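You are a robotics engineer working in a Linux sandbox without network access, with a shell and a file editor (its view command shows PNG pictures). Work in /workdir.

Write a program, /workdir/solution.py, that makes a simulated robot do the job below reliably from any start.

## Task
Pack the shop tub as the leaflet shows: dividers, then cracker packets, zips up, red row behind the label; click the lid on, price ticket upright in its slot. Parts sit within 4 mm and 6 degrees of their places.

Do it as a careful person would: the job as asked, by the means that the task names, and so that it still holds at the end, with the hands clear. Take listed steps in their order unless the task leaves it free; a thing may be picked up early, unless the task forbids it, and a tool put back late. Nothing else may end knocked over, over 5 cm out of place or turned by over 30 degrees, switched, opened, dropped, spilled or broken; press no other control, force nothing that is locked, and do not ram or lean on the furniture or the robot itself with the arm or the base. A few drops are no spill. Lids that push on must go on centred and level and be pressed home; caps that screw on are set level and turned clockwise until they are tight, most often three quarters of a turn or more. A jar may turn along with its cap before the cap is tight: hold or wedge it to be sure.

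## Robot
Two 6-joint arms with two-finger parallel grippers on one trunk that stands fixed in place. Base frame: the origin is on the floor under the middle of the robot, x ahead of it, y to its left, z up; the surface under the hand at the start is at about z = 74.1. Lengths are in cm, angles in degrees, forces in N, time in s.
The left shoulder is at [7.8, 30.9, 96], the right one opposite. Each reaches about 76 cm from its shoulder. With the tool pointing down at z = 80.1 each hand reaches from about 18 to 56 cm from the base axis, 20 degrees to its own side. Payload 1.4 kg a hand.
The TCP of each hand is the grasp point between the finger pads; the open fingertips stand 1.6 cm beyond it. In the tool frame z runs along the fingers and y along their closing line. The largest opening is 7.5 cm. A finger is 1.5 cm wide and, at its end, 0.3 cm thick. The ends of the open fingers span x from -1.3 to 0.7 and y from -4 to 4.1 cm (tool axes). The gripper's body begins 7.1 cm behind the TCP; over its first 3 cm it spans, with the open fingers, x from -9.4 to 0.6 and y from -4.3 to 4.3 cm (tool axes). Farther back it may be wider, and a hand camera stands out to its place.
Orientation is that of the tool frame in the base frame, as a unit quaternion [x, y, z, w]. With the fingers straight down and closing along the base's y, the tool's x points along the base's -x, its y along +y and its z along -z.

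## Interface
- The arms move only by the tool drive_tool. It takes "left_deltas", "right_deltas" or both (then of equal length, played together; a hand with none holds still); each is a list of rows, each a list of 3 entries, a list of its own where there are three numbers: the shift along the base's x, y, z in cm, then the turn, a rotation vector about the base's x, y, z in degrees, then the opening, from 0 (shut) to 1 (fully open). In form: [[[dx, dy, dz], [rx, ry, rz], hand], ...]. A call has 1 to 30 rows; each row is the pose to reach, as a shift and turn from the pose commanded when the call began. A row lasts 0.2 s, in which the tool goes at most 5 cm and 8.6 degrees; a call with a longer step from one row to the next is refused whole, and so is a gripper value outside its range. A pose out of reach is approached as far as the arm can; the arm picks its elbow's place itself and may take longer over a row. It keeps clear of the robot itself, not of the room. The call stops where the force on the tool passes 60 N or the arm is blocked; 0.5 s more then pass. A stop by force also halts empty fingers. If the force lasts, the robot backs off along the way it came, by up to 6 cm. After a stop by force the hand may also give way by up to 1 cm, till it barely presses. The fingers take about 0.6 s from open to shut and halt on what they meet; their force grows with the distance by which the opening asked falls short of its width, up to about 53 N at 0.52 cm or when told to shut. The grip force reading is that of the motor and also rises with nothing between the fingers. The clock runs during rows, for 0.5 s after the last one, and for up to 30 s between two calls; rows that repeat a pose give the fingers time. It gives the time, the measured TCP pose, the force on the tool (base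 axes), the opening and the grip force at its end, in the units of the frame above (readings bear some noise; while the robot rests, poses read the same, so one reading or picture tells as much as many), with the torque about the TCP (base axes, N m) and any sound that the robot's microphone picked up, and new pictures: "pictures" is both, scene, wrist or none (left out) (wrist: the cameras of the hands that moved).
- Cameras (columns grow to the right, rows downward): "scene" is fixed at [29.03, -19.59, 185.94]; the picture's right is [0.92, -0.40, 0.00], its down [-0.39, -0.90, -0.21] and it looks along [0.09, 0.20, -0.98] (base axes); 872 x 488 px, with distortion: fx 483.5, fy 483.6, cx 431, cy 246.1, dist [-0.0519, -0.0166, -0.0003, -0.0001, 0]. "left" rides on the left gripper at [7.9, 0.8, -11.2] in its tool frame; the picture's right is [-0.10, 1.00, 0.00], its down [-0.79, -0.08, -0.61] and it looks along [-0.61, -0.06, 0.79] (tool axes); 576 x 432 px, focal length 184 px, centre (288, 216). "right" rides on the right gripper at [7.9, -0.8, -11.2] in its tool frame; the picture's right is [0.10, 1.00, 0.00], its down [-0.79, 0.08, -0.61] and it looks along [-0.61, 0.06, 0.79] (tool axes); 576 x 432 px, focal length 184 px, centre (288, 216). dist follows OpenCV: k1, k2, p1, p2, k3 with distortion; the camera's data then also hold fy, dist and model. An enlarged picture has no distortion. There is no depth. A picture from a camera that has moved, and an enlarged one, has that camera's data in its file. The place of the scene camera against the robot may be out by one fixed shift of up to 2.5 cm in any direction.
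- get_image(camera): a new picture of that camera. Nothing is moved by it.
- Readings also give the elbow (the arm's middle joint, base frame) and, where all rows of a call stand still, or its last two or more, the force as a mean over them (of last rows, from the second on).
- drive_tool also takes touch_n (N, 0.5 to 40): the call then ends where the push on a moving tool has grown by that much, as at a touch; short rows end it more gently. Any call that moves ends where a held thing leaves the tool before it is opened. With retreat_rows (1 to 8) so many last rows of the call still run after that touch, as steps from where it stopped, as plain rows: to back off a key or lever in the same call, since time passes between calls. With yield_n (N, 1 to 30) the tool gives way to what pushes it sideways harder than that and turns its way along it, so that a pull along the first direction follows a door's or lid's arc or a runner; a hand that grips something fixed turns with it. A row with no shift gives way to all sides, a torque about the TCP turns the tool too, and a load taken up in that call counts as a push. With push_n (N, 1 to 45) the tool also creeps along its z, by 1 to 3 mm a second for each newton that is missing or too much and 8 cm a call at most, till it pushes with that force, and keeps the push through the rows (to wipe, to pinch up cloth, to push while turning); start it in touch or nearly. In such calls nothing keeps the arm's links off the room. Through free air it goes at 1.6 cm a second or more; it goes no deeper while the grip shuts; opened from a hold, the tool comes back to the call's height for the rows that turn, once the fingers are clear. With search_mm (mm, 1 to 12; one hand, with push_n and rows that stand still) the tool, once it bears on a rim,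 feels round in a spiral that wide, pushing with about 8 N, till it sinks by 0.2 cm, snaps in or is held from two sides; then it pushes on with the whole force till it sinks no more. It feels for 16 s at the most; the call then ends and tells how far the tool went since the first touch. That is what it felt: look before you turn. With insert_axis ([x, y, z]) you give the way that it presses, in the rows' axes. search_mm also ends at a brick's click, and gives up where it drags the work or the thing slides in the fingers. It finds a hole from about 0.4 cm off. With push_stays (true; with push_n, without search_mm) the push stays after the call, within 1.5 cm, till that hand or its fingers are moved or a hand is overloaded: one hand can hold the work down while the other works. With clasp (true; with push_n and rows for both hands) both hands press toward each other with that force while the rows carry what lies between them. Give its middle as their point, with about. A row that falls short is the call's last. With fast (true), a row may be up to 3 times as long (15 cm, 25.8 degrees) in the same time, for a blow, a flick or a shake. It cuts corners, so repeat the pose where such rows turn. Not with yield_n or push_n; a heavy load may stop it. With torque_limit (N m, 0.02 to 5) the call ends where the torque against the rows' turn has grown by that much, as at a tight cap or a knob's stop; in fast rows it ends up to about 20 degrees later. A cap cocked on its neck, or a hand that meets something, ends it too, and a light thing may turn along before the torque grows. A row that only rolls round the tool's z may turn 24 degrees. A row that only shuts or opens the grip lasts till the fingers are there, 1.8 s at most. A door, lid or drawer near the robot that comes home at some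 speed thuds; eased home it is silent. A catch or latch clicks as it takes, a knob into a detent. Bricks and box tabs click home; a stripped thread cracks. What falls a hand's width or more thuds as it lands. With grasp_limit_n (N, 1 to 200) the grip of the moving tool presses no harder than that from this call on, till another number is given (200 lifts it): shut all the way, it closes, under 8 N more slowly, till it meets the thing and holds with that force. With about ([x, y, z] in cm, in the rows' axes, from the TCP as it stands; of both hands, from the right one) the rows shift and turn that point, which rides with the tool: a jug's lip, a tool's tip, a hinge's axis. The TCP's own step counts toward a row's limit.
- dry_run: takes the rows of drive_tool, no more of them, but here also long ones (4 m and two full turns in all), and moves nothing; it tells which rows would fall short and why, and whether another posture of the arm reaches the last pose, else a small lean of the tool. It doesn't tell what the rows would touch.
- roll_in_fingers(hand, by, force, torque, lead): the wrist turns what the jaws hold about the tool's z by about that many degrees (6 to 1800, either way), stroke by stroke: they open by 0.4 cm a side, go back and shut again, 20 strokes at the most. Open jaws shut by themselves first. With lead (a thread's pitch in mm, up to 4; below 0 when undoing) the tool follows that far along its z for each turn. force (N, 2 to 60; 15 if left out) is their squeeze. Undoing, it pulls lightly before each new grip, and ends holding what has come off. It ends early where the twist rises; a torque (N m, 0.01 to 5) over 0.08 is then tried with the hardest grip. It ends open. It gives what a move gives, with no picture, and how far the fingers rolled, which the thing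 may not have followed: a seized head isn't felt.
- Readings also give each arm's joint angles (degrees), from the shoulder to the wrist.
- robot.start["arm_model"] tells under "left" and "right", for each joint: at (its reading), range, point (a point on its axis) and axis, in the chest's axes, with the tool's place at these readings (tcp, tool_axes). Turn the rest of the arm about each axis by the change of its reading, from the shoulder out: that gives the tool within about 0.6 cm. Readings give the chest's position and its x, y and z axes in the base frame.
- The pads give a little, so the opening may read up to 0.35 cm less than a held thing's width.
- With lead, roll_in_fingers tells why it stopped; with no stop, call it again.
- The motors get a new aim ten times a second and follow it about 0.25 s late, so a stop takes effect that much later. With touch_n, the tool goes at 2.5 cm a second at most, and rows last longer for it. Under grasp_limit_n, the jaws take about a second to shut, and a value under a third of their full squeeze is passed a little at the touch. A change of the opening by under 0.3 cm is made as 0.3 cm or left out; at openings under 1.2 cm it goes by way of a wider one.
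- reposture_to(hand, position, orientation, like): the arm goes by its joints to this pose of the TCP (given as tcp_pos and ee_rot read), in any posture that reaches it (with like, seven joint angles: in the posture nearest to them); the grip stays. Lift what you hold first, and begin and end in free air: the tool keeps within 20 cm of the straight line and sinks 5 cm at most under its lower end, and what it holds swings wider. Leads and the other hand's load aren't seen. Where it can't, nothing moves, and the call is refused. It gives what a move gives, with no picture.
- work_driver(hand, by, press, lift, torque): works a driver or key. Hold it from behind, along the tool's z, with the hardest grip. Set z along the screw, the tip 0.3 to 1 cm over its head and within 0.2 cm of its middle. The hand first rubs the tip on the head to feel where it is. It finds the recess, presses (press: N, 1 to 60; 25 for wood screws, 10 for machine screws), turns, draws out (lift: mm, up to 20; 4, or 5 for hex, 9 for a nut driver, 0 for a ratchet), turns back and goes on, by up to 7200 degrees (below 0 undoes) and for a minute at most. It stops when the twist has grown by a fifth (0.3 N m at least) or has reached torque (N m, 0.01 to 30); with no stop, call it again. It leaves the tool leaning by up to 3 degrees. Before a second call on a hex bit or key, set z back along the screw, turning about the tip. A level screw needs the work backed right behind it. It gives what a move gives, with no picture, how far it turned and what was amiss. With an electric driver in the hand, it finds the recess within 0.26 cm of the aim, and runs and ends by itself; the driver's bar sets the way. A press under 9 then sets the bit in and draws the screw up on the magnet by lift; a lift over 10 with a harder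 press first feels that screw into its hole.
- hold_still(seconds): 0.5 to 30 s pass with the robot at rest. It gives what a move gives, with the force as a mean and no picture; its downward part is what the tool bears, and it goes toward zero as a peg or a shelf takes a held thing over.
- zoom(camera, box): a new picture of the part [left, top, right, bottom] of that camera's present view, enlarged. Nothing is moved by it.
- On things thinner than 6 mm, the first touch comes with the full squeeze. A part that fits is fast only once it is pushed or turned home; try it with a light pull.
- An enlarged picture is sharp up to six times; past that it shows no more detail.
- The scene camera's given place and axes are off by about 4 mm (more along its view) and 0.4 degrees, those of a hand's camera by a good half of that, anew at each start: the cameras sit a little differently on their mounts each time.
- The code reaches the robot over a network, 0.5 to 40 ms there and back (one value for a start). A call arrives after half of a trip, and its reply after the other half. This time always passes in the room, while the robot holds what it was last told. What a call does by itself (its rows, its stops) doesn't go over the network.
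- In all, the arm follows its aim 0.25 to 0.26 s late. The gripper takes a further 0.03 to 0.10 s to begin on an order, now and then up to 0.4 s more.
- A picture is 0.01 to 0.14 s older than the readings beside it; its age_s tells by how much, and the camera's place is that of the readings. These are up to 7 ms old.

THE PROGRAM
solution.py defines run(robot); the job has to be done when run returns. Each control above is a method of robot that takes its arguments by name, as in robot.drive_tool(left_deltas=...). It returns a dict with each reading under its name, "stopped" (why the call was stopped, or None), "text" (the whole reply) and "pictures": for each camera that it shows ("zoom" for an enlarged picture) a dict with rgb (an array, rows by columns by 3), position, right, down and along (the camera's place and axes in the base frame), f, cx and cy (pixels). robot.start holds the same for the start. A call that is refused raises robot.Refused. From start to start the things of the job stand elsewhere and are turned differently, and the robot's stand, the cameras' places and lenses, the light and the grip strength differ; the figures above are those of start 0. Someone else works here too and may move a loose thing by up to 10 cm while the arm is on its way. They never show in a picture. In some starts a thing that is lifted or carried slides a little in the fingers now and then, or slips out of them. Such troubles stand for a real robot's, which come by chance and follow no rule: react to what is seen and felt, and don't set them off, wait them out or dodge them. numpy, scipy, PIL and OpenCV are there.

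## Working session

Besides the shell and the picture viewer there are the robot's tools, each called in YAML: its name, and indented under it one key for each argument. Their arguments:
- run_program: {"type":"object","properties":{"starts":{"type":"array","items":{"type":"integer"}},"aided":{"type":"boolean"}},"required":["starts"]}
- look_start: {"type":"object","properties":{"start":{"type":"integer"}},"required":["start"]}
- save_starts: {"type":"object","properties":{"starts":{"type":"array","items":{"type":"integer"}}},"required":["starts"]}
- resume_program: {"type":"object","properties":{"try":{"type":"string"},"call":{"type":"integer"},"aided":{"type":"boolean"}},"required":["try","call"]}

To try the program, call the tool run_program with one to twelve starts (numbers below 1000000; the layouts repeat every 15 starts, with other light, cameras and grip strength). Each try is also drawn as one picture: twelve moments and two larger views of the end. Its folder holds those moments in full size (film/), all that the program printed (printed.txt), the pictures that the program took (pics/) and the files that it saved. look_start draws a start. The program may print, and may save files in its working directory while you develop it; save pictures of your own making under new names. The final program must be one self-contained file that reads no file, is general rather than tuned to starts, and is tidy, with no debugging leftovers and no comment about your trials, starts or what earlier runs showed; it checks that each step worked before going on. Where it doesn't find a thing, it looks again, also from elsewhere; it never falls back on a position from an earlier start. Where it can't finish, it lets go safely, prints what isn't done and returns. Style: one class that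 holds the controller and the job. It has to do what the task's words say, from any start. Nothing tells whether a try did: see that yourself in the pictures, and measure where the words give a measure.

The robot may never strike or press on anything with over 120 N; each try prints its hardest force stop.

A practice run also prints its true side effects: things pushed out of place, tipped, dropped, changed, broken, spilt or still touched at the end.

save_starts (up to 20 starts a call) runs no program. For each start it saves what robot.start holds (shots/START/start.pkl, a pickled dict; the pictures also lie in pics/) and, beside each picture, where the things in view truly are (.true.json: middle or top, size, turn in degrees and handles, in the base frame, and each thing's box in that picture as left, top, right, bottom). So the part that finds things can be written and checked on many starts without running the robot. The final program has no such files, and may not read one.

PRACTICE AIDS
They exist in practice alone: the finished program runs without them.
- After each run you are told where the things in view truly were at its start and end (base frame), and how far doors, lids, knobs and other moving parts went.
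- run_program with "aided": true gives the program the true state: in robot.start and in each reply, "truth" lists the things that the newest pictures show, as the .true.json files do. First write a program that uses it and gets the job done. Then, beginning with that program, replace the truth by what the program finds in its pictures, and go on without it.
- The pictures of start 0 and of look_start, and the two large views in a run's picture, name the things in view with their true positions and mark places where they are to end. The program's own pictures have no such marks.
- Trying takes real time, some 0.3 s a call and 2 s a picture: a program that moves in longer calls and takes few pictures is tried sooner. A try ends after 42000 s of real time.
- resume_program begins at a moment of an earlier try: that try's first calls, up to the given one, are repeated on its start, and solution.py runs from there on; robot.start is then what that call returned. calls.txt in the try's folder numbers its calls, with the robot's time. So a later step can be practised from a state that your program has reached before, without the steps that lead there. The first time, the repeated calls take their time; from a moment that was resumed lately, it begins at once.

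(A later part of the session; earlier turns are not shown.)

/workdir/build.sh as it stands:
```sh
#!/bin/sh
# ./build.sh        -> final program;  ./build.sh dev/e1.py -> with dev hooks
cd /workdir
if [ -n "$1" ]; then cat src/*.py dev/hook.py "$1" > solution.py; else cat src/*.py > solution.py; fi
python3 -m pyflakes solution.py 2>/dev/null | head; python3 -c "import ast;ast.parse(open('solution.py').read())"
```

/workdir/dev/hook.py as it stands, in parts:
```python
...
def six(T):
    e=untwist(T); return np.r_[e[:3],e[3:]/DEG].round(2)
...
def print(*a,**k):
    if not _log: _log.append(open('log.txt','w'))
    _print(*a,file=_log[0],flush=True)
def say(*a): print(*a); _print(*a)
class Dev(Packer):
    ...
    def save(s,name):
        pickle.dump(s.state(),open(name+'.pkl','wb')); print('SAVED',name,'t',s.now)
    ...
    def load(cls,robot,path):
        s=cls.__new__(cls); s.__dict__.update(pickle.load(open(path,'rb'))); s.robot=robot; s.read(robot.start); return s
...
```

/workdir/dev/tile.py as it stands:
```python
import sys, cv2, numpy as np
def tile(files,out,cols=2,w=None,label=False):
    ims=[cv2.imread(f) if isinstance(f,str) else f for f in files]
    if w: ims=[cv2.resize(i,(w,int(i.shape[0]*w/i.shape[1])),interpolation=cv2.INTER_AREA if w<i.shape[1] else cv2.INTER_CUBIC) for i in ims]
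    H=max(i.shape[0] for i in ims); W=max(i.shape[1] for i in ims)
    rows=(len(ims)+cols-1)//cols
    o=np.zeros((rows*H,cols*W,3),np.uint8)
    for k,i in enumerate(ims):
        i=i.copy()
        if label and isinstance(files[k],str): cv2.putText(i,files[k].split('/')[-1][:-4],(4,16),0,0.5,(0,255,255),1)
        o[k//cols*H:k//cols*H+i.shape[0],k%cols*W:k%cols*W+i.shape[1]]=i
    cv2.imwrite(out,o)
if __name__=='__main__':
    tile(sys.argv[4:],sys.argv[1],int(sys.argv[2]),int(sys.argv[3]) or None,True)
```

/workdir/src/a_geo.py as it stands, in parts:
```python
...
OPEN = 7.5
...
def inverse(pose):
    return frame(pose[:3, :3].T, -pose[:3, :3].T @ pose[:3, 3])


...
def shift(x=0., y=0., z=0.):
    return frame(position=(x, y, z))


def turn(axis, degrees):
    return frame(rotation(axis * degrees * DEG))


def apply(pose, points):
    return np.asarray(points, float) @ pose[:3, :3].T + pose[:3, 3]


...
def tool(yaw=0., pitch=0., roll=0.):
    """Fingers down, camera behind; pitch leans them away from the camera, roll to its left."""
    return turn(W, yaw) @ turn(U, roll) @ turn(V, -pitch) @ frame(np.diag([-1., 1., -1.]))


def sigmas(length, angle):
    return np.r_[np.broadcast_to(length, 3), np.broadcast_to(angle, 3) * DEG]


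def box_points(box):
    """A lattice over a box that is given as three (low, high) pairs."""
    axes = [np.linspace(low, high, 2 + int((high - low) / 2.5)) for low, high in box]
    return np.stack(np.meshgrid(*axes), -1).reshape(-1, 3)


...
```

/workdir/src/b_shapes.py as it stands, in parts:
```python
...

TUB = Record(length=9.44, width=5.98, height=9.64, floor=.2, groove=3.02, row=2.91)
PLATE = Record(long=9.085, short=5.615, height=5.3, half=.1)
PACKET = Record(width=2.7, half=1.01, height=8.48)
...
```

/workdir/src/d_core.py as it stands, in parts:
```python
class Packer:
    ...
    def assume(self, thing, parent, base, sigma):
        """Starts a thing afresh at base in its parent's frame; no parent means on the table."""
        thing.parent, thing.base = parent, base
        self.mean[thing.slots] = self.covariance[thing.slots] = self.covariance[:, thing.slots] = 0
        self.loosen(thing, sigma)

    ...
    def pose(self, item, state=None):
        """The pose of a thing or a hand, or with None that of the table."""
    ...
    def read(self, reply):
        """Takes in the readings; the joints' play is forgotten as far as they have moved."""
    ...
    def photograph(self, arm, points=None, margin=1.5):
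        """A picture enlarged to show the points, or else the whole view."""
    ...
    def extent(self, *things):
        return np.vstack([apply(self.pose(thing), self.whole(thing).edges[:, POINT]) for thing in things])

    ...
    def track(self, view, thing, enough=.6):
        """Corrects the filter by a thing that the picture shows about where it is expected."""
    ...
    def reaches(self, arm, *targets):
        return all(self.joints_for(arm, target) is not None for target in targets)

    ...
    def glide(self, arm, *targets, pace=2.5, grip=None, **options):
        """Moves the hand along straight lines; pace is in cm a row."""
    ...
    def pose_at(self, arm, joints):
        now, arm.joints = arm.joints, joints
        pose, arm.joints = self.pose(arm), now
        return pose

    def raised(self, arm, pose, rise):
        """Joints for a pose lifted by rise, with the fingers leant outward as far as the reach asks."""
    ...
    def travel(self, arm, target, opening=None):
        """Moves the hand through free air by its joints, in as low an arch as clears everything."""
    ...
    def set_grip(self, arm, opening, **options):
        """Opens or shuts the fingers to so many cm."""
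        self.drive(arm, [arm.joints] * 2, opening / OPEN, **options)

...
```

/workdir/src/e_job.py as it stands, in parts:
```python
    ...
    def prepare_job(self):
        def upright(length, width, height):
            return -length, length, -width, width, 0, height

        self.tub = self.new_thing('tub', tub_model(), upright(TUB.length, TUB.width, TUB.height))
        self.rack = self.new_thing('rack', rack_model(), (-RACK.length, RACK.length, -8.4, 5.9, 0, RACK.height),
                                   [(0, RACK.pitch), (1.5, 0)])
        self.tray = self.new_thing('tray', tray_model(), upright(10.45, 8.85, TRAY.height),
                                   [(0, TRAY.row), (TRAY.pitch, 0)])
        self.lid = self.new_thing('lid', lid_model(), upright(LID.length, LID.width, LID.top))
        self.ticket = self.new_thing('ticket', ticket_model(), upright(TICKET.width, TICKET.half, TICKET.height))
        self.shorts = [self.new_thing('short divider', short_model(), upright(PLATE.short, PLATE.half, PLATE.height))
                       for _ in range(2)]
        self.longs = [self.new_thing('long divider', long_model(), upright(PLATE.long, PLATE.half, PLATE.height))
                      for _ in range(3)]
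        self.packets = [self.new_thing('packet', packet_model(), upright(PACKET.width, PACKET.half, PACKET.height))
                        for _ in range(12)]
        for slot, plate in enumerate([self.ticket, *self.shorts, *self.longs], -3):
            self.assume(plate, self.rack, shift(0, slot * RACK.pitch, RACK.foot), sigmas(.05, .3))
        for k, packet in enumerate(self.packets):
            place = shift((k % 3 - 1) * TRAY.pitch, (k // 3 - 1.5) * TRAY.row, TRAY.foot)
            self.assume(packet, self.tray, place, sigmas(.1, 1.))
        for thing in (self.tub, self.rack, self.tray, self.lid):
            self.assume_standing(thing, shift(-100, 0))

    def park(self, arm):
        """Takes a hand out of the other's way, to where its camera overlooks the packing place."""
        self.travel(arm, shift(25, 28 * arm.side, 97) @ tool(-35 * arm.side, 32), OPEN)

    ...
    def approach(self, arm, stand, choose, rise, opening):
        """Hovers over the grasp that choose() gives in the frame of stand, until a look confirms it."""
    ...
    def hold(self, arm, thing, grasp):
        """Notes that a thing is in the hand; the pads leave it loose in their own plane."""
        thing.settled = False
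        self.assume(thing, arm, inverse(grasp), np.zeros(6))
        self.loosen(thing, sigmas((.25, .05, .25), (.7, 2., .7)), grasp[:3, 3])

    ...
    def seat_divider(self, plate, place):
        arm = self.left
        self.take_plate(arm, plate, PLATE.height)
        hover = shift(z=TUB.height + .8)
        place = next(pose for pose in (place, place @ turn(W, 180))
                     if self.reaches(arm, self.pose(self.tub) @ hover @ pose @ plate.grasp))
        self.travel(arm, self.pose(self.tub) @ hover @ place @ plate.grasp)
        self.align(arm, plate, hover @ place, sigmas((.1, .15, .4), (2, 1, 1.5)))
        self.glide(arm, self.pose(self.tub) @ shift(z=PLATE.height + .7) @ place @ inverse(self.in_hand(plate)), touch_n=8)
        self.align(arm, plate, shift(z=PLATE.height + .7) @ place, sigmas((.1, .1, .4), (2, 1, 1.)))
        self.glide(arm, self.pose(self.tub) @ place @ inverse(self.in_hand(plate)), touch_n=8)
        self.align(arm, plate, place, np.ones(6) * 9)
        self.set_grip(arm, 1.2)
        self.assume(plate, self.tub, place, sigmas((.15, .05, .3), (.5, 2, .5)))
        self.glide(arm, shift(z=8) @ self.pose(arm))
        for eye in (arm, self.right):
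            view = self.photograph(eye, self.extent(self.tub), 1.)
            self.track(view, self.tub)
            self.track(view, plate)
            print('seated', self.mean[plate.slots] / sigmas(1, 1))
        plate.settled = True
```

View /workdir/runs/010_start0/film.png

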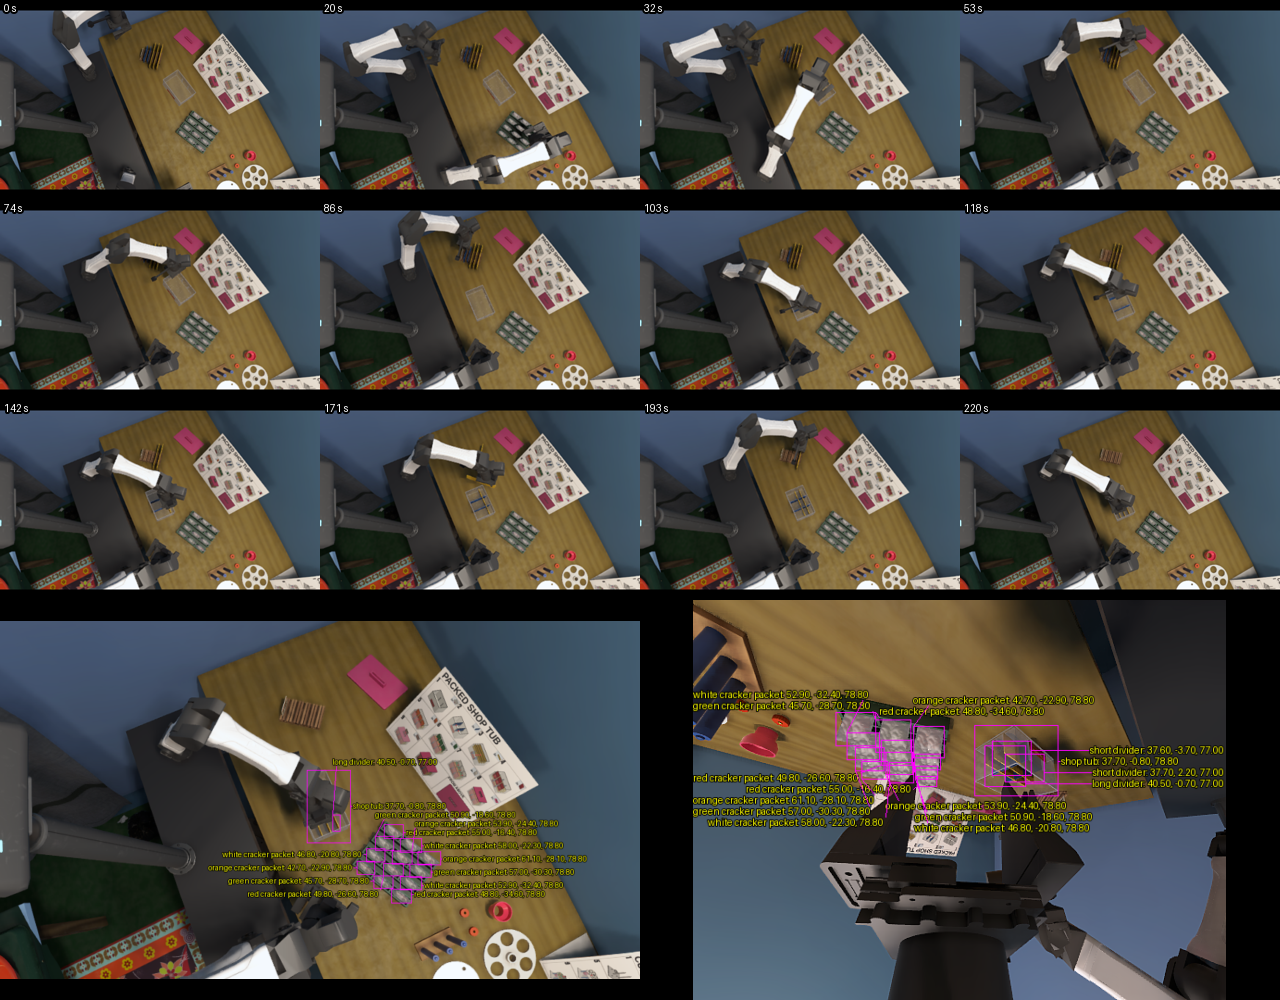

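```bash
cd /workdir; R=runs/010_start0; grep -E 'seated|FAIL' $R/log.txt | cut -c1-110; ls $R/o*.jpg | tail -1; N=$(ls $R/o*.jpg | tail -1); M=$(ls $R/o*.jpg | tail -2| head -1); python3 dev/tile.py dev/a.png 3 480 $R/o027.jpg $R/o028.jpg $R/o049.jpg $R/o050.jpg $M $N
```

```text
seated [ 0.02  0.03  0.01 -0.14  0.18 -0.04]
seated [ 0.01  0.03  0.09 -0.05 -0.14 -0.03]
  v041 r track short divider FAIL sc 0.60 n 25 sur 0.4 d [ 0.    0.04 -0.06  0.01 -0.01 -0.04] f 884
seated [-0.02 -0.03 -0.03  0.38 -0.21 -0.08]
seated [-0.04 -0.03  0.07  0.4  -0.12 -0.08]
  v050 r track tub FAIL sc 0.44 n 122 sur 0.1 d [ 0. -0. -0.  0. -0.  0.] f 829
  v052 r track tub FAIL sc 0.52 n 146 sur 0.1 d [ 0.    0.   -0.    0.   -0.    0.01] f 829
  v054 r track tub FAIL sc 0.57 n 158 sur 0.1 d [ 0.    0.   -0.    0.   -0.    0.01] f 829
seated [-0.   -0.02 -0.03  0.23  0.2  -0.47]
seated [-0.08 -0.02  0.14  0.27  0.46 -0.39]
  v061 r track tub FAIL sc 0.57 n 218 sur 0.2 d [ 0.    0.   -0.    0.    0.    0.01] f 737
  v062 l track tub FAIL sc 0.55 n 233 sur 0.8 d [ 0.12 -0.12  0.01 -0.12 -0.1   0.03] f 282
  v063 r track tub FAIL sc 0.57 n 215 sur 0.2 d [ 0.    0.   -0.    0.    0.    0.01] f 737
  v064 l track tub FAIL sc 0.56 n 235 sur 1.5 d [ 0.14 -0.09  0.02 -0.11 -0.16  0.13] f 282
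  v066 l track tub FAIL sc 0.50 n 204 sur 1.2 d [ 0.05  0.03  0.08  0.09 -0.06  0.09] f 282
  v067 r track tub FAIL sc 0.60 n 176 sur 0.1 d [0.   0.   0.   0.   0.   0.01] f 884
  v068 l track tub FAIL sc 0.51 n 160 sur 0.8 d [ 0.11 -0.07  0.03 -0.08 -0.13 -0.  ] f 210
  v069 l track tub FAIL sc 0.59 n 249 sur 1.3 d [ 0.06  0.03  0.06 -0.02 -0.15  0.29] f 308
seated [ 0.   -0.   -0.02  0.09  0.12 -0.26]
  v070 r track tub FAIL sc 0.52 n 195 sur 0.1 d [ 0.    0.   -0.    0.   -0.    0.01] f 884
seated [ 0.   -0.    0.1   0.14  0.12 -0.24]
  v072 r track tub FAIL sc 0.53 n 246 sur 0.1 d [0. 0. 0. 0. 0. 0.] f 737
  v073 l track tub FAIL sc 0.60 n 315 sur 0.9 d [ 0.12 -0.1  -0.05 -0.13 -0.1   0.02] f 288
  v074 r track tub FAIL sc 0.57 n 239 sur 0.1 d [0. 0. 0. 0. 0. 0.] f 737
  v075 l track tub FAIL sc 0.60 n 314 sur 1.4 d [ 0.17 -0.04 -0.04 -0.06 -0.18  0.03] f 288
  v076 r track tub FAIL sc 0.57 n 182 sur 0.1 d [-0.    0.    0.    0.    0.    0.01] f 884
  v077 l track tub FAIL sc 0.58 n 297 sur 0.4 d [ 0.09 -0.04 -0.01 -0.04 -0.09 -0.11] f 282
  v078 r track tub FAIL sc 0.56 n 181 sur 0.1 d [-0.    0.    0.    0.    0.    0.01] f 884
  v079 l track tub FAIL sc 0.57 n 292 sur 0.4 d [ 0.07 -0.04 -0.   -0.01 -0.04 -0.13] f 282
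  v080 r track tub FAIL sc 0.55 n 181 sur 0.1 d [-0.    0.    0.    0.    0.    0.01] f 884
  v081 l track tub FAIL sc 0.58 n 295 sur 0.3 d [ 0.01 -0.02 -0.   -0.06 -0.06 -0.04] f 282
  v082 r track tub FAIL sc 0.48 n 163 sur 0.1 d [-0.    0.    0.   -0.    0.    0.01] f 884
  v083 l track tub FAIL sc 0.53 n 221 sur 0.7 d [ 0.1  -0.04  0.05  0.03 -0.1  -0.18] f 237
  v084 l track tub FAIL sc 0.55 n 284 sur 0.7 d [ 0.09 -0.04  0.05 -0.09 -0.18  0.09] f 308
seated [ 0.   -0.   -0.01  0.1   0.1  -0.2 ]
  v085 r track tub FAIL sc 0.41 n 191 sur 0.1 d [-0.    0.    0.    0.   -0.    0.01] f 884
seated [-0.08 -0.02  0.11  0.22  0.34 -0.11]
runs/010_start0/o085.jpg
```

View /workdir/dev/a.png

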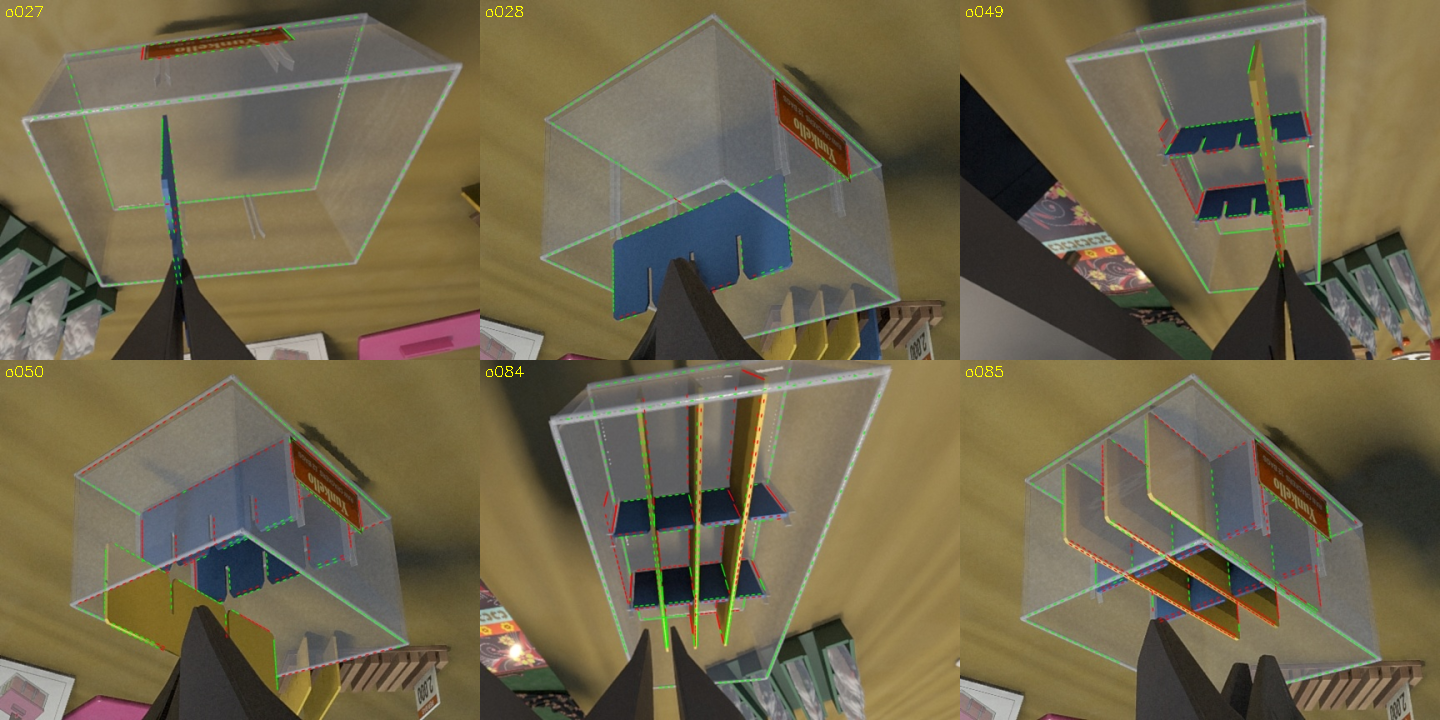

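```bash
cd /workdir; python3 - <<'EOF'
def sub(f,a,b,n=1):
    s=open(f).read(); assert a in s,(f,a); open(f,'w').write(s.replace(a,b,n))
sub('src/b_shapes.py',"floor=.2,","floor=.32,")
sub('src/e_job.py',"        plate.settled = True\n","")
sub('src/e_job.py',"            self.assume(packet, self.tray, place, sigmas(.1, 1.))","            self.assume(packet, self.tray, place, sigmas(.1, 1.))\n            packet.settled = False")
EOF
tail -2 runs/010_start0/calls.txt
cat > dev/e1.py <<'EOF'
def experiment(robot):
    s=Dev.load(robot,'/workdir/runs/010_start0/long2.pkl')
    for p in s.shorts+s.longs+s.packets: p.settled=False
    s.park(s.left); a=s.right
    for k,cell in ((2,(0,0)),(9,(1,0))):
        p=s.packets[k]; g=shift(z=PACKET.height-1.3)@tool(0,15)
        roll=next(r for r in (0,3,-3,6,-6,9,-9,12,-12) if s.reaches(a,shift(z=3)@s.pose(p)@shift(z=PACKET.height-1.3)@tool(0,15,r)))
        print('roll',roll)
        gr=s.approach(a,s.tray,lambda: p.base@shift(z=PACKET.height-1.3)@tool(0,15,roll),5.,3.6)
        s.photograph(a,apply(s.pose(p),box_points(p.hull)))
        s.glide(a,shift(z=2.5)@s.pose(s.tray)@gr); s.glide(a,s.pose(s.tray)@gr,touch_n=12)
        s.set_grip(a,0,grasp_limit_n=5); s.hold(a,p,g)
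        s.photograph(a,apply(s.pose(p),box_points(p.hull)))
        up=s.pose(a); s.glide(a,shift(z=3)@up,s.pose_at(a,s.raised(a,up,10.)))
        place=shift((cell[0]-1)*6.12,(cell[1]-1.5)*2.91,TUB.floor)@turn(W,180); hover=shift(z=TUB.height+.8)
        if k==2:
            s.travel(a,shift(38,-12,96)@tool(90,15))
            for yaw in (90,45,15,-40):
                s.travel(a,shift(38,-12,96)@tool(yaw,15)); s.photograph(s.left,apply(s.pose(p),box_points(p.hull)))
        s.travel(a,s.pose(s.tub)@hover@place@g)
        for z in (TUB.height+.8,PLATE.height+.8,3,0):
            s.glide(a,s.pose(s.tub)@shift(z=z)@place@g,touch_n=8)
            for e in (s.left,a):
                v=s.photograph(e,np.vstack([s.extent(s.tub),apply(s.pose(p),box_points(p.hull))]),1.); s.track(v,s.tub)
            print('miss',six(inverse(s.pose(s.tub)@shift(z=z)@place)@s.pose(p)))
            s.glide(a,s.pose(s.tub)@shift(z=z)@place@g,touch_n=8)
        s.set_grip(a,2.6); s.assume(p,s.tub,place,sigmas(.2,2)); s.glide(a,shift(z=6)@s.pose(a))
        for e in (s.left,a): s.track(s.photograph(e,s.extent(s.tub),1.),s.tub)
    s.save('end')
EOF
./build.sh dev/e1.py
```

```text
175 219.7 s zoom
176 220.4 s zoom
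```

resume_program:
  try: "010_start0"
  call: 176

```text
start 0: the program ran to its end; ended at 311 s after 62 calls; force stops 0; side effects: shop tub is still touched; divider long is still touched; picture: runs/011_start0/film.png
truly, at the start (base frame, cm): shop tub middle [52.2, 3.5, 78.8], turned -78.0 degrees; red cracker packet middle [49.8, -26.6, 78.8], turned -62.0 degrees; red cracker packet middle [55.0, -16.4, 78.8], turned -62.0 degrees; red cracker packet middle [48.8, -34.6, 78.8], turned -62.0 degrees; orange cracker packet middle [42.7, -22.9, 78.8], turned -62.0 degrees; orange cracker packet middle [61.1, -28.1, 78.8], turned -62.0 degrees; orange cracker packet middle [53.9, -24.4, 78.8], turned -62.0 degrees; green cracker packet middle [50.9, -18.6, 78.8], turned -62.0 degrees; green cracker packet middle [45.7, -28.7, 78.8], turned -62.0 degrees; green cracker packet middle [57.0, -30.3, 78.8], turned -62.0 degrees; white cracker packet middle [58.0, -22.3, 78.8], turned -62.0 degrees; white cracker packet middle [46.8, -20.8, 78.8], turned -62.0 degrees; white cracker packet middle [52.9, -32.4, 78.8], turned -62.0 degrees; short divider middle [42.7, 33.9, 77.2], turned -127.0 degrees; short divider middle [44.6, 32.5, 77.2], turned -127.0 degrees; long divider middle [46.5, 31.0, 77.2], turned -127.0 degrees
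truly, at the end (base frame, cm): shop tub middle [25.9, -29.3, 92.2], turned 179.0 degrees; red cracker packet middle [49.3, -30.7, 78.8], turned -72.0 degrees; red cracker packet middle [55.9, -21.7, 78.8], turned -72.0 degrees; red cracker packet middle [47.0, -38.3, 78.8], turned -72.0 degrees; orange cracker packet middle [42.8, -25.9, 78.8], turned -72.0 degrees; orange cracker packet middle [60.1, -34.0, 78.8], turned -72.0 degrees; orange cracker packet middle [53.7, -29.2, 78.8], turned -71.0 degrees; green cracker packet middle [52.0, -22.9, 78.7], turned -72.0 degrees; green cracker packet middle [44.9, -32.1, 78.8], turned -72.0 degrees; green cracker packet middle [55.7, -35.5, 78.8], turned -72.0 degrees; white cracker packet middle [58.1, -27.7, 78.8], turned -72.0 degrees; white cracker packet middle [46.8, -24.6, 78.7], turned -72.0 degrees; white cracker packet middle [51.3, -36.9, 78.8], turned -72.0 degrees; short divider middle [23.9, -29.5, 89.4], turned 84.0 degrees; short divider middle [29.2, -29.8, 92.0], turned 85.0 degrees; long divider middle [26.3, -32.4, 91.1], turned -3.0 degrees
Traceback (most recent call last):
  File "solution.py", line 1017, in run
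    try: experiment(robot)
         ~~~~~~~~~~^^^^^^^
  File "solution.py", line 1028, in experiment
    gr=s.approach(a,s.tray,lambda: p.base@shift(z=PACKET.height-1.3)@tool(0,15,roll),5.,3.6)
  File "solution.py", line 855, in approach
    self.locate(arm, stand)
    ~~~~~~~~~~~^^^^^^^^^^^^
  File "solution.py", line 844, in locate
    self.discover(arm, thing, *around)
    ~~~~~~~~~~~~~^^^^^^^^^^^^^^^^^^^^^
  File "solution.py", line 811, in discover
    raise Setback('the %s was not found' % thing.name)
<run_path>.Setback: the tray was not found

real 168 s
```

```bash
cd /workdir; R=runs/011_start0; cut -c1-170 $R/log.txt | head -48; wc -l src/*; python3 dev/tile.py dev/a.png 4 400 $R/v00[2-9].png $R/v01[0-7].png
```

```text
t225.3 l [25.02 28.02 96.98] err [ 0.03  0.02 -0.01 -0.2   0.16 -0.39] w 7.5 F [ 0.1 -0.4  0.7]  
roll 0
t231.0 r [ 48.56 -36.53  86.71] err [-0.08 -0.18 -0.08  0.1   0.12  0.3 ] w 3.61 F [-1.7 -0.4 -1. ]  
  v086 r track tray ok sc 0.82 n 117 sur 1.5 d [ 0.15 -0.2  -0.17 -0.25 -0.04 -0.15] f 308
t231.9 r [ 48.77 -36.32  84.35] err [ 0.11  0.1   0.02  0.15  0.29 -0.19] w 3.61 F [-1.2 -0.1 -0.1]  
t233.4 r [ 48.59 -36.41  81.83] err [-0.07  0.   -0.02  0.09 -0.15 -0.31] w 3.61 F [0.1 0.6 0.5] {'touch_n': 12} 
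t235.8 r [ 48.63 -36.48  81.74] err [ 0.04 -0.06 -0.07 -0.04 -0.23  0.18] w 1.54 F [-0.1  0.3  0.6] {'grasp_limit_n': 5} 
t236.9 r [ 48.52 -36.42  86.48] err [-0.06  0.06 -5.07  0.01  0.27  0.13] w 0.0 F [-1.1  0.4 -1.4]  stopped in row 3 (right hand): the held thing left the tool; the comma
t246.6 r [ 37.93 -12.11  96.09] err [-0.08 -0.08  0.09 -0.02  0.37  0.02] w 0.0 F [ 0.2  0.4 -0.1]  
t247.6 r [ 37.99 -11.98  95.89] err [-0.01  0.02 -0.1   0.01 -0.05 -0.08] w 0.0 F [-0.3  0.9  0.3]  
t250.8 r [ 37.91 -11.87  96.04] err [-0.09  0.13  0.03 -0.23 -0.08  0.37] w 0.0 F [-0.8 -1.5 -2.3]  
t253.2 r [ 38.05 -11.96  96.02] err [ 0.05  0.04  0.02 -0.1  -0.05  0.19] w 0.0 F [-0.7 -0.4  0. ]  
t256.9 r [ 38.03 -11.99  96.04] err [ 0.03  0.01  0.04 -0.05  0.05 -0.03] w 0.0 F [1.3 1.5 0.5]  
t263.7 r [33.17  4.82 91.99] err [ 0.12 -0.16 -0.06 -0.17 -0.15 -0.22] w 0.0 F [0.7 0.7 0.3]  
t264.4 r [33.12  5.06 92.15] err [0.07 0.06 0.1  0.15 0.09 0.31] w 0.0 F [-0.3 -1.6 -0.6] {'touch_n': 8} 
  v093 l track tub ok sc 0.77 n 132 sur 1.3 d [ 0.05  0.02 -0.17 -0.13 -0.01  0.14] f 737
  v094 r track tub ok sc 0.82 n 87 sur 2.1 d [-0.28 -0.05  0.21  0.08  0.32  0.3 ] f 295
miss [-0.05 -0.17 -0.11  0.21  0.14  0.01]
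t265.4 r [32.92  5.16 92.  ] err [-0.12  0.17 -0.04 -0.14  0.18  0.02] w 0.0 F [ 0.7  1.  -0.6] {'touch_n': 8} 
t267.6 r [32.99  4.89 87.99] err [-0.06 -0.13  0.23  0.28 -0.02 -0.25] w 0.0 F [-0.1 -0.1  0.4] {'touch_n': 8} 
  v095 l track tub ok sc 0.78 n 134 sur 0.7 d [ 0.06  0.02 -0.03 -0.05 -0.02  0.02] f 884
  v096 r track tub ok sc 0.82 n 82 sur 0.7 d [ 0.    0.01  0.08 -0.02  0.11 -0.1 ] f 255
miss [-0.02  0.07  0.2  -0.09 -0.26 -0.13]
t268.5 r [32.98  5.05 87.72] err [-0.06  0.07 -0.02 -0.15 -0.06  0.29] w 0.0 F [-0.2 -0.6  0.4] {'touch_n': 8} 
t270.3 r [32.98  5.05 84.81] err [-0.05  0.06  0.15  0.22 -0.2   0.02] w 0.0 F [ 0.  -0.4  0.8] {'touch_n': 8} 
  v097 l track tub ok sc 0.76 n 128 sur 0.2 d [ 0.02  0.   -0.01 -0.02 -0.    0.01] f 947
  v098 r track tub ok sc 0.82 n 83 sur 1.1 d [-0.04 -0.02  0.11  0.07  0.13  0.03] f 214
miss [ 0.07  0.    0.06 -0.16 -0.12 -0.01]
t271.2 r [33.09  4.98 84.54] err [ 0.07  0.01 -0.1  -0.03 -0.12 -0.18] w 0.0 F [0.8 0.3 0.9] {'touch_n': 8} 
t272.9 r [33.09  4.88 81.76] err [ 0.07 -0.11  0.05 -0.02 -0.13 -0.18] w 0.0 F [-0.7 -0.8  1. ] {'touch_n': 8} 
  v099 l track tub ok sc 0.71 n 98 sur 0.1 d [ 0.01  0.   -0.   -0.01  0.    0.01] f 947
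  v100 r track tub ok sc 0.78 n 63 sur 0.6 d [ 0.   -0.02  0.08  0.01  0.07  0.01] f 184
miss [-0.08 -0.1   0.04 -0.15  0.03 -0.17]
t273.8 r [33.03  5.03 81.56] err [ 0.02  0.06 -0.12 -0.19  0.43  0.33] w 0.0 F [-1.9 -1.1 -0.4] {'touch_n': 8} 
t274.9 r [32.83  5.17 81.96] err [-0.2   0.12  0.38  0.42  0.6  -0.15] w 2.25 F [ 0.3 -1.6  7.7]  
t276.1 r [32.85  5.17 87.34] err [ 0.03 -0.   -0.65 -0.16  0.    0.  ] w 2.25 F [ 0.5  0.5 -1.7]  
  v101 l track tub FAIL sc 0.00 n 1 sur 0.0 d [-0.  0.  0. -0. -0.  0.] f 947
  v102 r track tub FAIL sc 0.05 n 5 sur 0.0 d [ 0.01 -0.02 -0.01 -0.03 -0.01 -0.  ] f 246
roll 0
t283.8 r [ 55.34 -17.72  86.89] err [ 0.12 -0.1  -0.01  0.69 -0.23  0.01] w 2.32 F [-2.7 -0.9 -2.1]  
  v103 r track tray FAIL sc 0.05 n 12 sur 0.1 d [-0.01  0.06 -0.01  0.07  0.01  0.02] f 474
  v104 r cand 1.1s [ 51.89 -31.44  74.12 -71.52] tray ok sc 0.43 n 92 sur 0.0 d [0. 0. 0. 0. 0. 0.] f 225
  v105 r cand 1.1s [ 51.88 -31.48  74.06 -71.61] tray ok sc 0.40 n 81 sur 0.2 d [0. 0. 0. 0. 0. 0.] f 442
t295.3 r [ 39.2  -26.83 102.62] err [ 0.   -0.1   0.07 -0.08 -0.1  -0.05] w 2.35 F [ 1.9 -0.5 -2.3]  
  v106 r cand 0.9s [ 51.42 -31.78  74.13 -71.72] tray ok sc 0.34 n 71 sur 0.0 d [0. 0. 0. 0. 0. 0.] f 390
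  v107 r cand 0.9s [ 51.46 -31.92  74.09 -71.68] tray ok sc 0.32 n 65 sur 0.1 d [0. 0. 0. 0. 0. 0.] f 577
t299.7 r [ 39.62 -23.03  98.14] err [-0.22 -0.03 -0.17  0.19  0.41  0.19] w 2.35 F [ 2.  -0.5 -2.3]  
  v108 r cand 0.9s [ 46.88 -33.13  74.12 -71.71] tray ok sc 0.31 n 47 sur 0.0 d [0. 0. 0. 0. 0. 0.] f 295
  122 src/a_geo.py
  134 src/b_shapes.py
  160 src/c_vision.py
  350 src/d_core.py
  181 src/e_job.py
    8 src/z_end.py
  955 total[ WARN:0@0.007] global loadsave.cpp:275 findDecoder imread_('runs/011_start0/v00[2-9].png'): can't open/read file: check file path/integrity
[ WARN:0@0.007] global loadsave.cpp:275 findDecoder imread_('runs/011_start0/v01[0-7].png'): can't open/read file: check file path/integrity
Traceback (most recent call last):
  File "/workdir/dev/tile.py", line 14, in <module>
    tile(sys.argv[4:],sys.argv[1],int(sys.argv[2]),int(sys.argv[3]) or None,True)
    ~~~~^^^^^^^^^^^^^^^^^^^^^^^^^^^^^^^^^^^^^^^^^^^^^^^^^^^^^^^^^^^^^^^^^^^^^^^^^
  File "/workdir/dev/tile.py", line 4, in tile
    if w: ims=[cv2.resize(i,(w,int(i.shape[0]*w/i.shape[1])),interpolation=cv2.INTER_AREA if w<i.shape[1] else cv2.INTER_CUBIC) for i in ims]
                                   ^^^^^^^
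AttributeError: 'NoneType' object has no attribute 'shape'
```

View /workdir/dev/a.png

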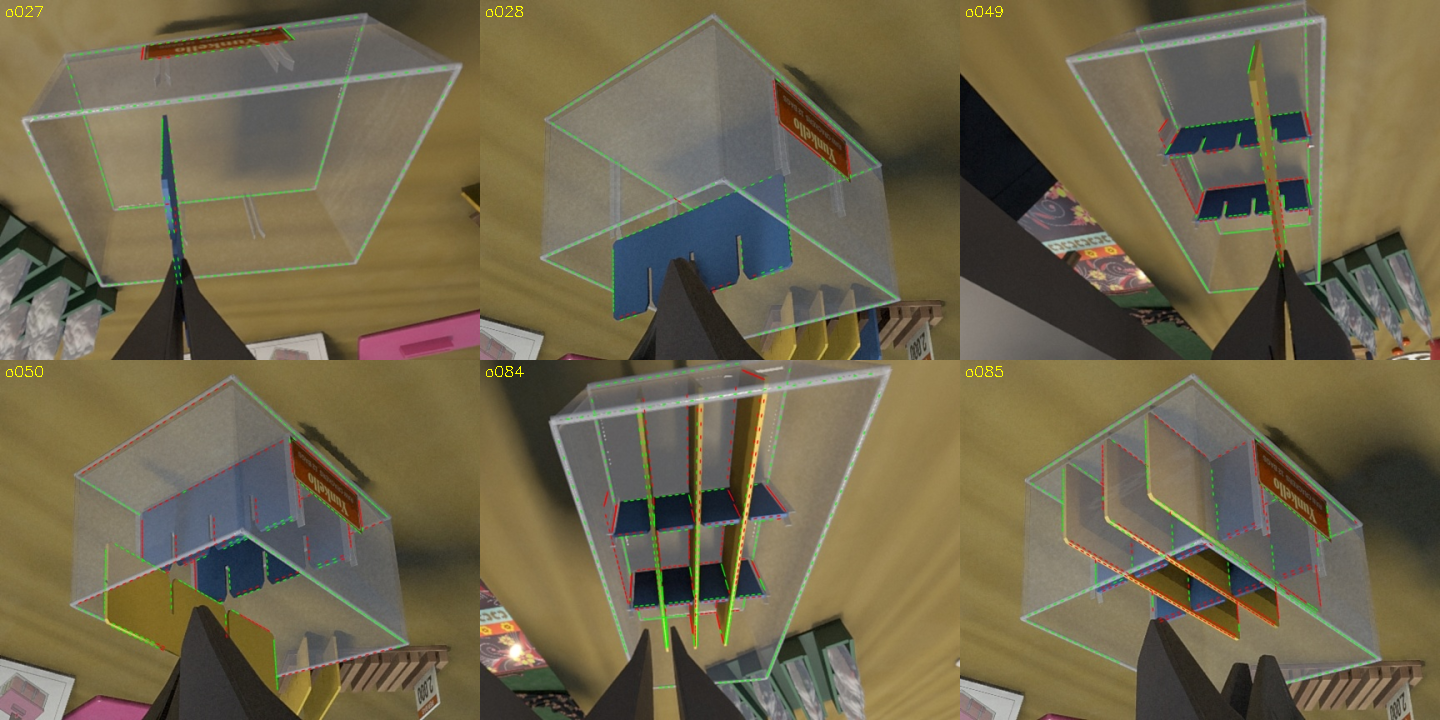

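```bash
cd /workdir; R=runs/011_start0; grep -m1 'left the tool' $R/log.txt | cut -c110-; python3 dev/tile.py dev/a.png 3 480 $R/v08[6-8].png $R/v09[3-4].png $R/v099.png
```

```text
n row 3 (right hand): the held thing left the tool; the commanded pose is now the measured one
```

View /workdir/dev/a.png

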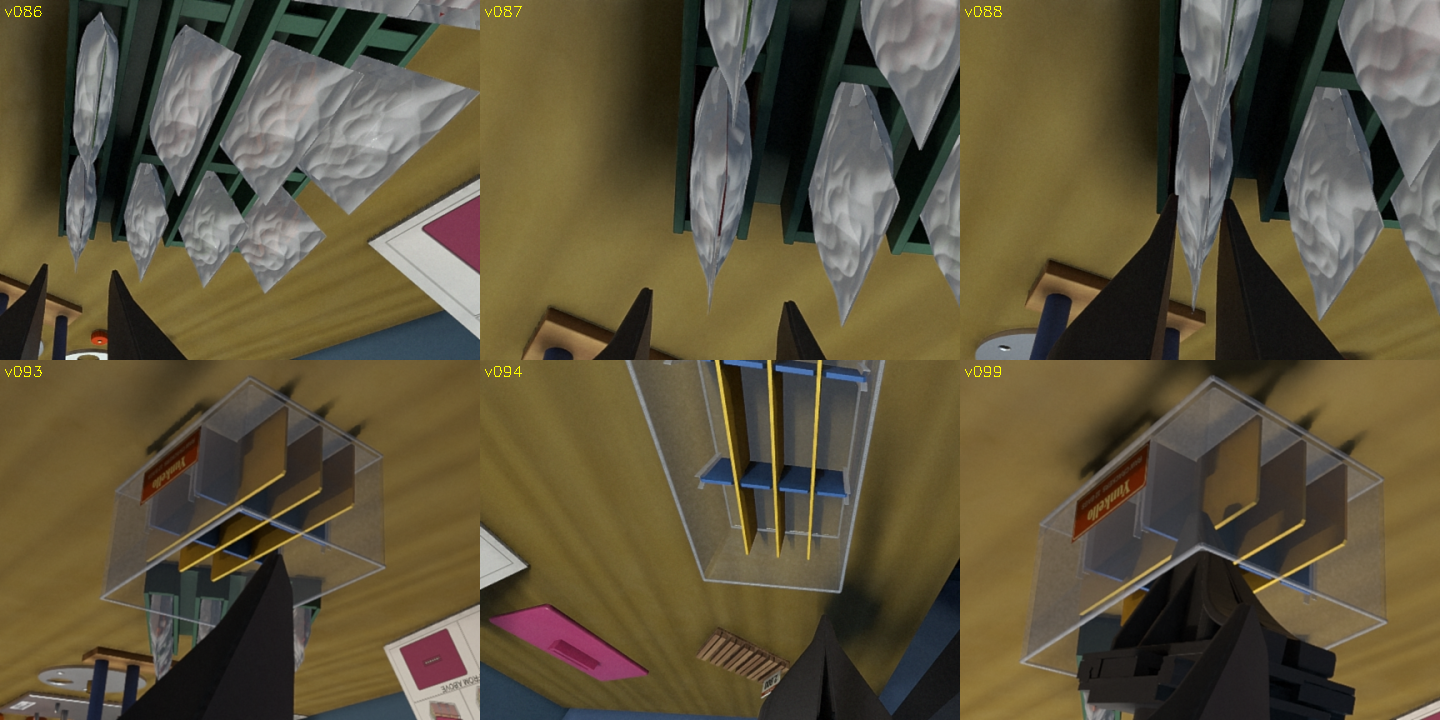

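```bash
cd /workdir; cat > dev/e1.py <<'EOF'
def experiment(robot):
    s=Dev.load(robot,'/workdir/runs/010_start0/long2.pkl')
    for p in s.shorts+s.longs+s.packets: p.settled=False
    s.park(s.left); a=s.right; s.verbose=False
    for k,depth,force in ((2,1.3,5),(1,1.3,9),(0,2.1,5),(5,1.3,15),(4,.5,9),(3,2.9,5),(8,1.7,7),(7,-.2,9)):
        p=s.packets[k]; g=shift(z=PACKET.height-depth)@tool(0,15)
        gr=s.approach(a,s.tray,lambda: p.base@g,5.,3.4)
        s.glide(a,shift(z=2.5)@s.pose(s.tray)@gr); s.glide(a,s.pose(s.tray)@gr,touch_n=12)
        s.set_grip(a,0,grasp_limit_n=force); up=s.pose(a); w=[a.width]
        r=robot.hold_still(seconds=1); s.read(r); w+=[a.width,r['right_finger_force']]
        for z in (.5,1.2,2.2):
            st=s.glide(a,shift(z=z)@up,pace=.7); w.append(a.width)
        s.photograph(a,apply(s.pose(p),box_points(p.hull)))
        say(k,depth,force,w,st and st[:60],s.n)
        if a.width>.3: s.glide(a,shift(z=.1)@up,pace=.7)
        s.set_grip(a,3.4); s.glide(a,shift(z=4)@up)
EOF
./build.sh dev/e1.py
```

```text
(no output)
```

resume_program:
  try: "010_start0"
  call: 176

```text
start 0: the program ran to its end; ended at 347 s after 107 calls; force stops 0; side effects: none; picture: runs/012_start0/film.png
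truly, at the start (base frame, cm): shop tub middle [52.2, 3.5, 78.8], turned -78.0 degrees; red cracker packet middle [49.8, -26.6, 78.8], turned -62.0 degrees; red cracker packet middle [55.0, -16.4, 78.8], turned -62.0 degrees; red cracker packet middle [48.8, -34.6, 78.8], turned -62.0 degrees; orange cracker packet middle [42.7, -22.9, 78.8], turned -62.0 degrees; orange cracker packet middle [61.1, -28.1, 78.8], turned -62.0 degrees; orange cracker packet middle [53.9, -24.4, 78.8], turned -62.0 degrees; green cracker packet middle [50.9, -18.6, 78.8], turned -62.0 degrees; green cracker packet middle [45.7, -28.7, 78.8], turned -62.0 degrees; green cracker packet middle [57.0, -30.3, 78.8], turned -62.0 degrees; white cracker packet middle [58.0, -22.3, 78.8], turned -62.0 degrees; white cracker packet middle [46.8, -20.8, 78.8], turned -62.0 degrees; white cracker packet middle [52.9, -32.4, 78.8], turned -62.0 degrees; short divider middle [42.7, 33.9, 77.2], turned -127.0 degrees; short divider middle [44.6, 32.5, 77.2], turned -127.0 degrees; long divider middle [46.5, 31.0, 77.2], turned -127.0 degrees
truly, at the end (base frame, cm): shop tub middle [37.7, -0.8, 78.8], turned -90.0 degrees; red cracker packet middle [49.9, -26.5, 78.8], turned -63.0 degrees; red cracker packet middle [55.0, -16.4, 78.8], turned -62.0 degrees; red cracker packet middle [48.9, -34.5, 78.8], turned -63.0 degrees; orange cracker packet middle [42.8, -23.0, 78.8], turned -62.0 degrees; orange cracker packet middle [61.1, -28.1, 78.8], turned -62.0 degrees; orange cracker packet middle [53.9, -24.5, 78.8], turned -62.0 degrees; green cracker packet middle [50.9, -18.6, 78.8], turned -62.0 degrees; green cracker packet middle [45.9, -28.7, 78.8], turned -62.0 degrees; green cracker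 packet middle [56.7, -30.2, 78.8], turned -62.0 degrees; white cracker packet middle [58.1, -22.3, 78.8], turned -62.0 degrees; white cracker packet middle [46.8, -20.8, 78.8], turned -62.0 degrees; white cracker packet middle [53.0, -32.4, 78.8], turned -62.0 degrees; short divider middle [37.6, -3.7, 77.0], turned -180.0 degrees; short divider middle [37.7, 2.2, 77.0], turned -180.0 degrees; long divider middle [40.5, -0.7, 77.0], turned 89.0 degrees
2 1.3 5 [1.59, 1.59, 4.9, 1.22, 0.97, 0.97] None 87
1 1.3 9 [1.45, 1.45, 10.3, 1.4, 0.44, 0.07] None 89
0 2.1 5 [1.84, 1.84, 4.9, 1.84, 1.84, 1.84] None 91
5 1.3 15 [1.45, 1.45, 10.4, 1.45, 1.45, 1.45] None 93
4 0.5 9 [0.99, 0.99, 9.1, 0.99, 0.99, 0.99] None 95
3 2.9 5 [1.86, 1.86, 3.9, 1.86, 1.86, 1.86] None 97
8 1.7 7 [1.54, 1.56, 7.5, 1.56, 1.56, 1.56] None 101
7 -0.2 9 [0.07, 0.07, 49.2, 0.07, 0.07, 0.07] None 103
real 118 s
```

```bash
cd /workdir; R=runs/012_start0; python3 dev/tile.py dev/a.png 3 480 $R/v087.png $R/v089.png $R/v091.png $R/v095.png $R/v101.png $R/v103.png; grep -v '^t' $R/log.txt | cut -c1-140 | sed -n '10,22p'
```

```text
4 0.5 9 [0.99, 0.99, 9.1, 0.99, 0.99, 0.99] None 95
  v096 r track tray ok sc 0.73 n 171 sur 0.5 d [-0.12  0.08  0.    0.09  0.13  0.08] f 491
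3 2.9 5 [1.86, 1.86, 3.9, 1.86, 1.86, 1.86] None 97
  v098 r track tray FAIL sc 0.58 n 91 sur 2.8 d [ 0.07  0.39  0.13  0.49 -0.18  0.07] f 190
  v099 r cand 1.0s [ 52.21 -26.85  74.22 -62.13] tray ok sc 0.65 n 109 sur 0.6 d [0. 0. 0. 0. 0. 0.] f 184
  v100 r cand 0.8s [ 52.21 -26.85  74.23 -62.14] tray ok sc 0.68 n 113 sur 0.6 d [0. 0. 0. 0. 0. 0.] f 184
8 1.7 7 [1.54, 1.56, 7.5, 1.56, 1.56, 1.56] None 101
  v102 r track tray ok sc 0.67 n 138 sur 1.8 d [-0.03 -0.23  0.08 -0.16  0.03 -0.24] f 340
7 -0.2 9 [0.07, 0.07, 49.2, 0.07, 0.07, 0.07] None 103
real 118 s
```

View /workdir/dev/a.png

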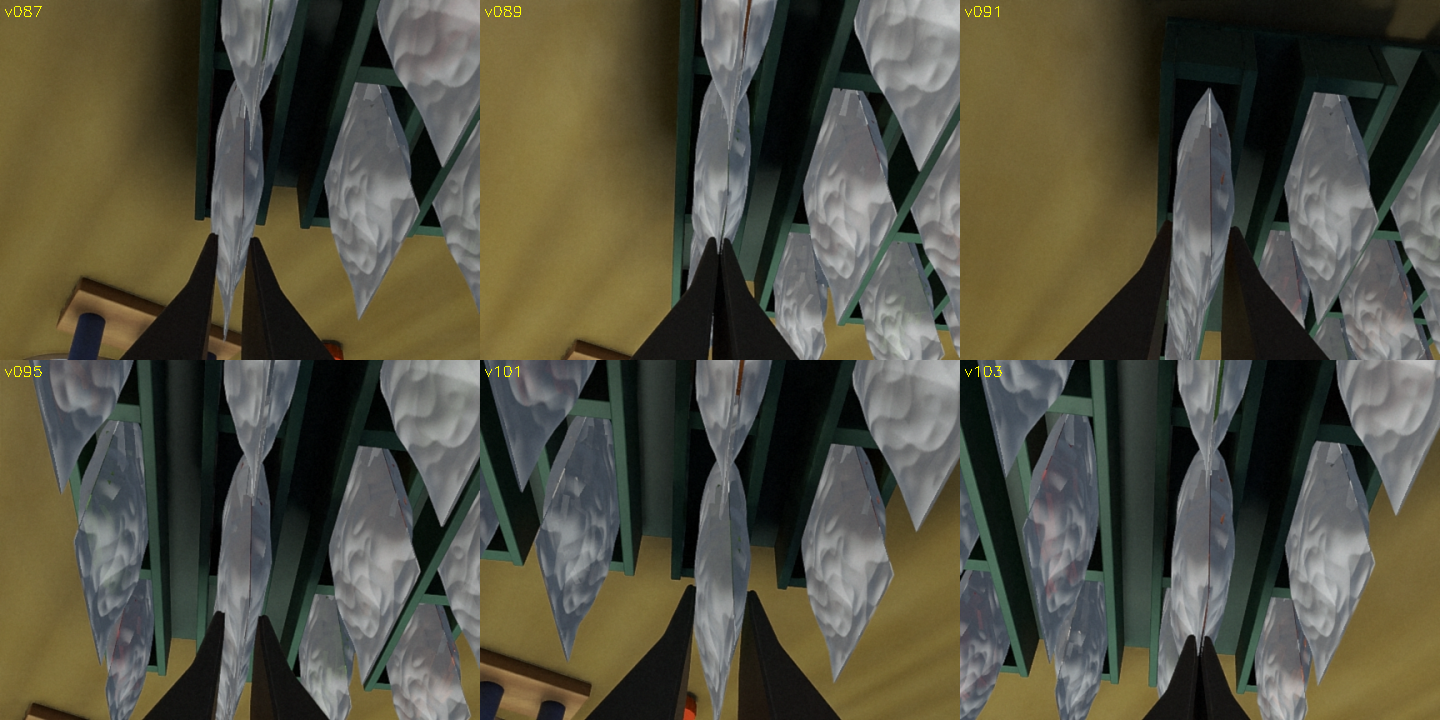

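```bash
cd /workdir; cat > dev/e1.py <<'EOF'
def experiment(robot):
    s=Dev.load(robot,'/workdir/runs/010_start0/long2.pkl')
    for p in s.shorts+s.longs+s.packets: p.settled=False
    s.travel(s.left,shift(27,24,98)@tool(-40,42),OPEN); a=s.right; s.verbose=True
    for k,cell,depth in ((2,(0,0),-.4),(4,(1,0),-.5),(9,(2,0),-.3),(0,(0,1),-.7)):
        p=s.packets[k]; g=shift(z=PACKET.height-depth)@tool(0,15)
        gr=s.approach(a,s.tray,lambda: p.base@g,4.,2.4)
        s.glide(a,shift(z=2.5)@s.pose(s.tray)@gr); s.glide(a,s.pose(s.tray)@gr,touch_n=12)
        s.set_grip(a,0,grasp_limit_n=15); s.hold(a,p,g)
        up=s.pose(a); st=s.glide(a,shift(z=3)@up,s.pose_at(a,s.raised(a,up,10.)),pace=1.5); say(k,a.width,st)
        if st: s.set_grip(a,2.); s.assume(p,s.tray,shift(0,0,0),sigmas(.1,1)); continue
        place=shift((cell[0]-1)*6.12,(cell[1]-1.5)*2.91,TUB.floor)@turn(W,180); hover=shift(z=TUB.height+.8)
        if k==2:
            for yaw in (90,45,0,-45):
                s.travel(a,shift(40,-6,97)@tool(yaw,15)); s.photograph(s.left,apply(s.pose(p),box_points(p.hull)))
        s.travel(a,s.pose(s.tub)@hover@place@g)
        for z in (TUB.height+.8,PLATE.height+.8,0):
            s.glide(a,s.pose(s.tub)@shift(z=z)@place@g,touch_n=8)
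            for e in (s.left,a):
                v=s.photograph(e,np.vstack([s.extent(s.tub),apply(s.pose(p),box_points(p.hull))]),1.); s.track(v,s.tub)
            print('miss',six(inverse(s.pose(s.tub)@shift(z=z)@place)@s.pose(p)))
            s.glide(a,s.pose(s.tub)@shift(z=z)@place@g,touch_n=8)
        s.set_grip(a,1.); s.assume(p,s.tub,place,sigmas(.2,2)); s.glide(a,shift(z=6)@s.pose(a))
        for e in (s.left,a): s.track(s.photograph(e,s.extent(s.tub),1.),s.tub)
        say(s.n)
    s.save('end')
EOF
./build.sh dev/e1.py
```

```text
(no output)
```

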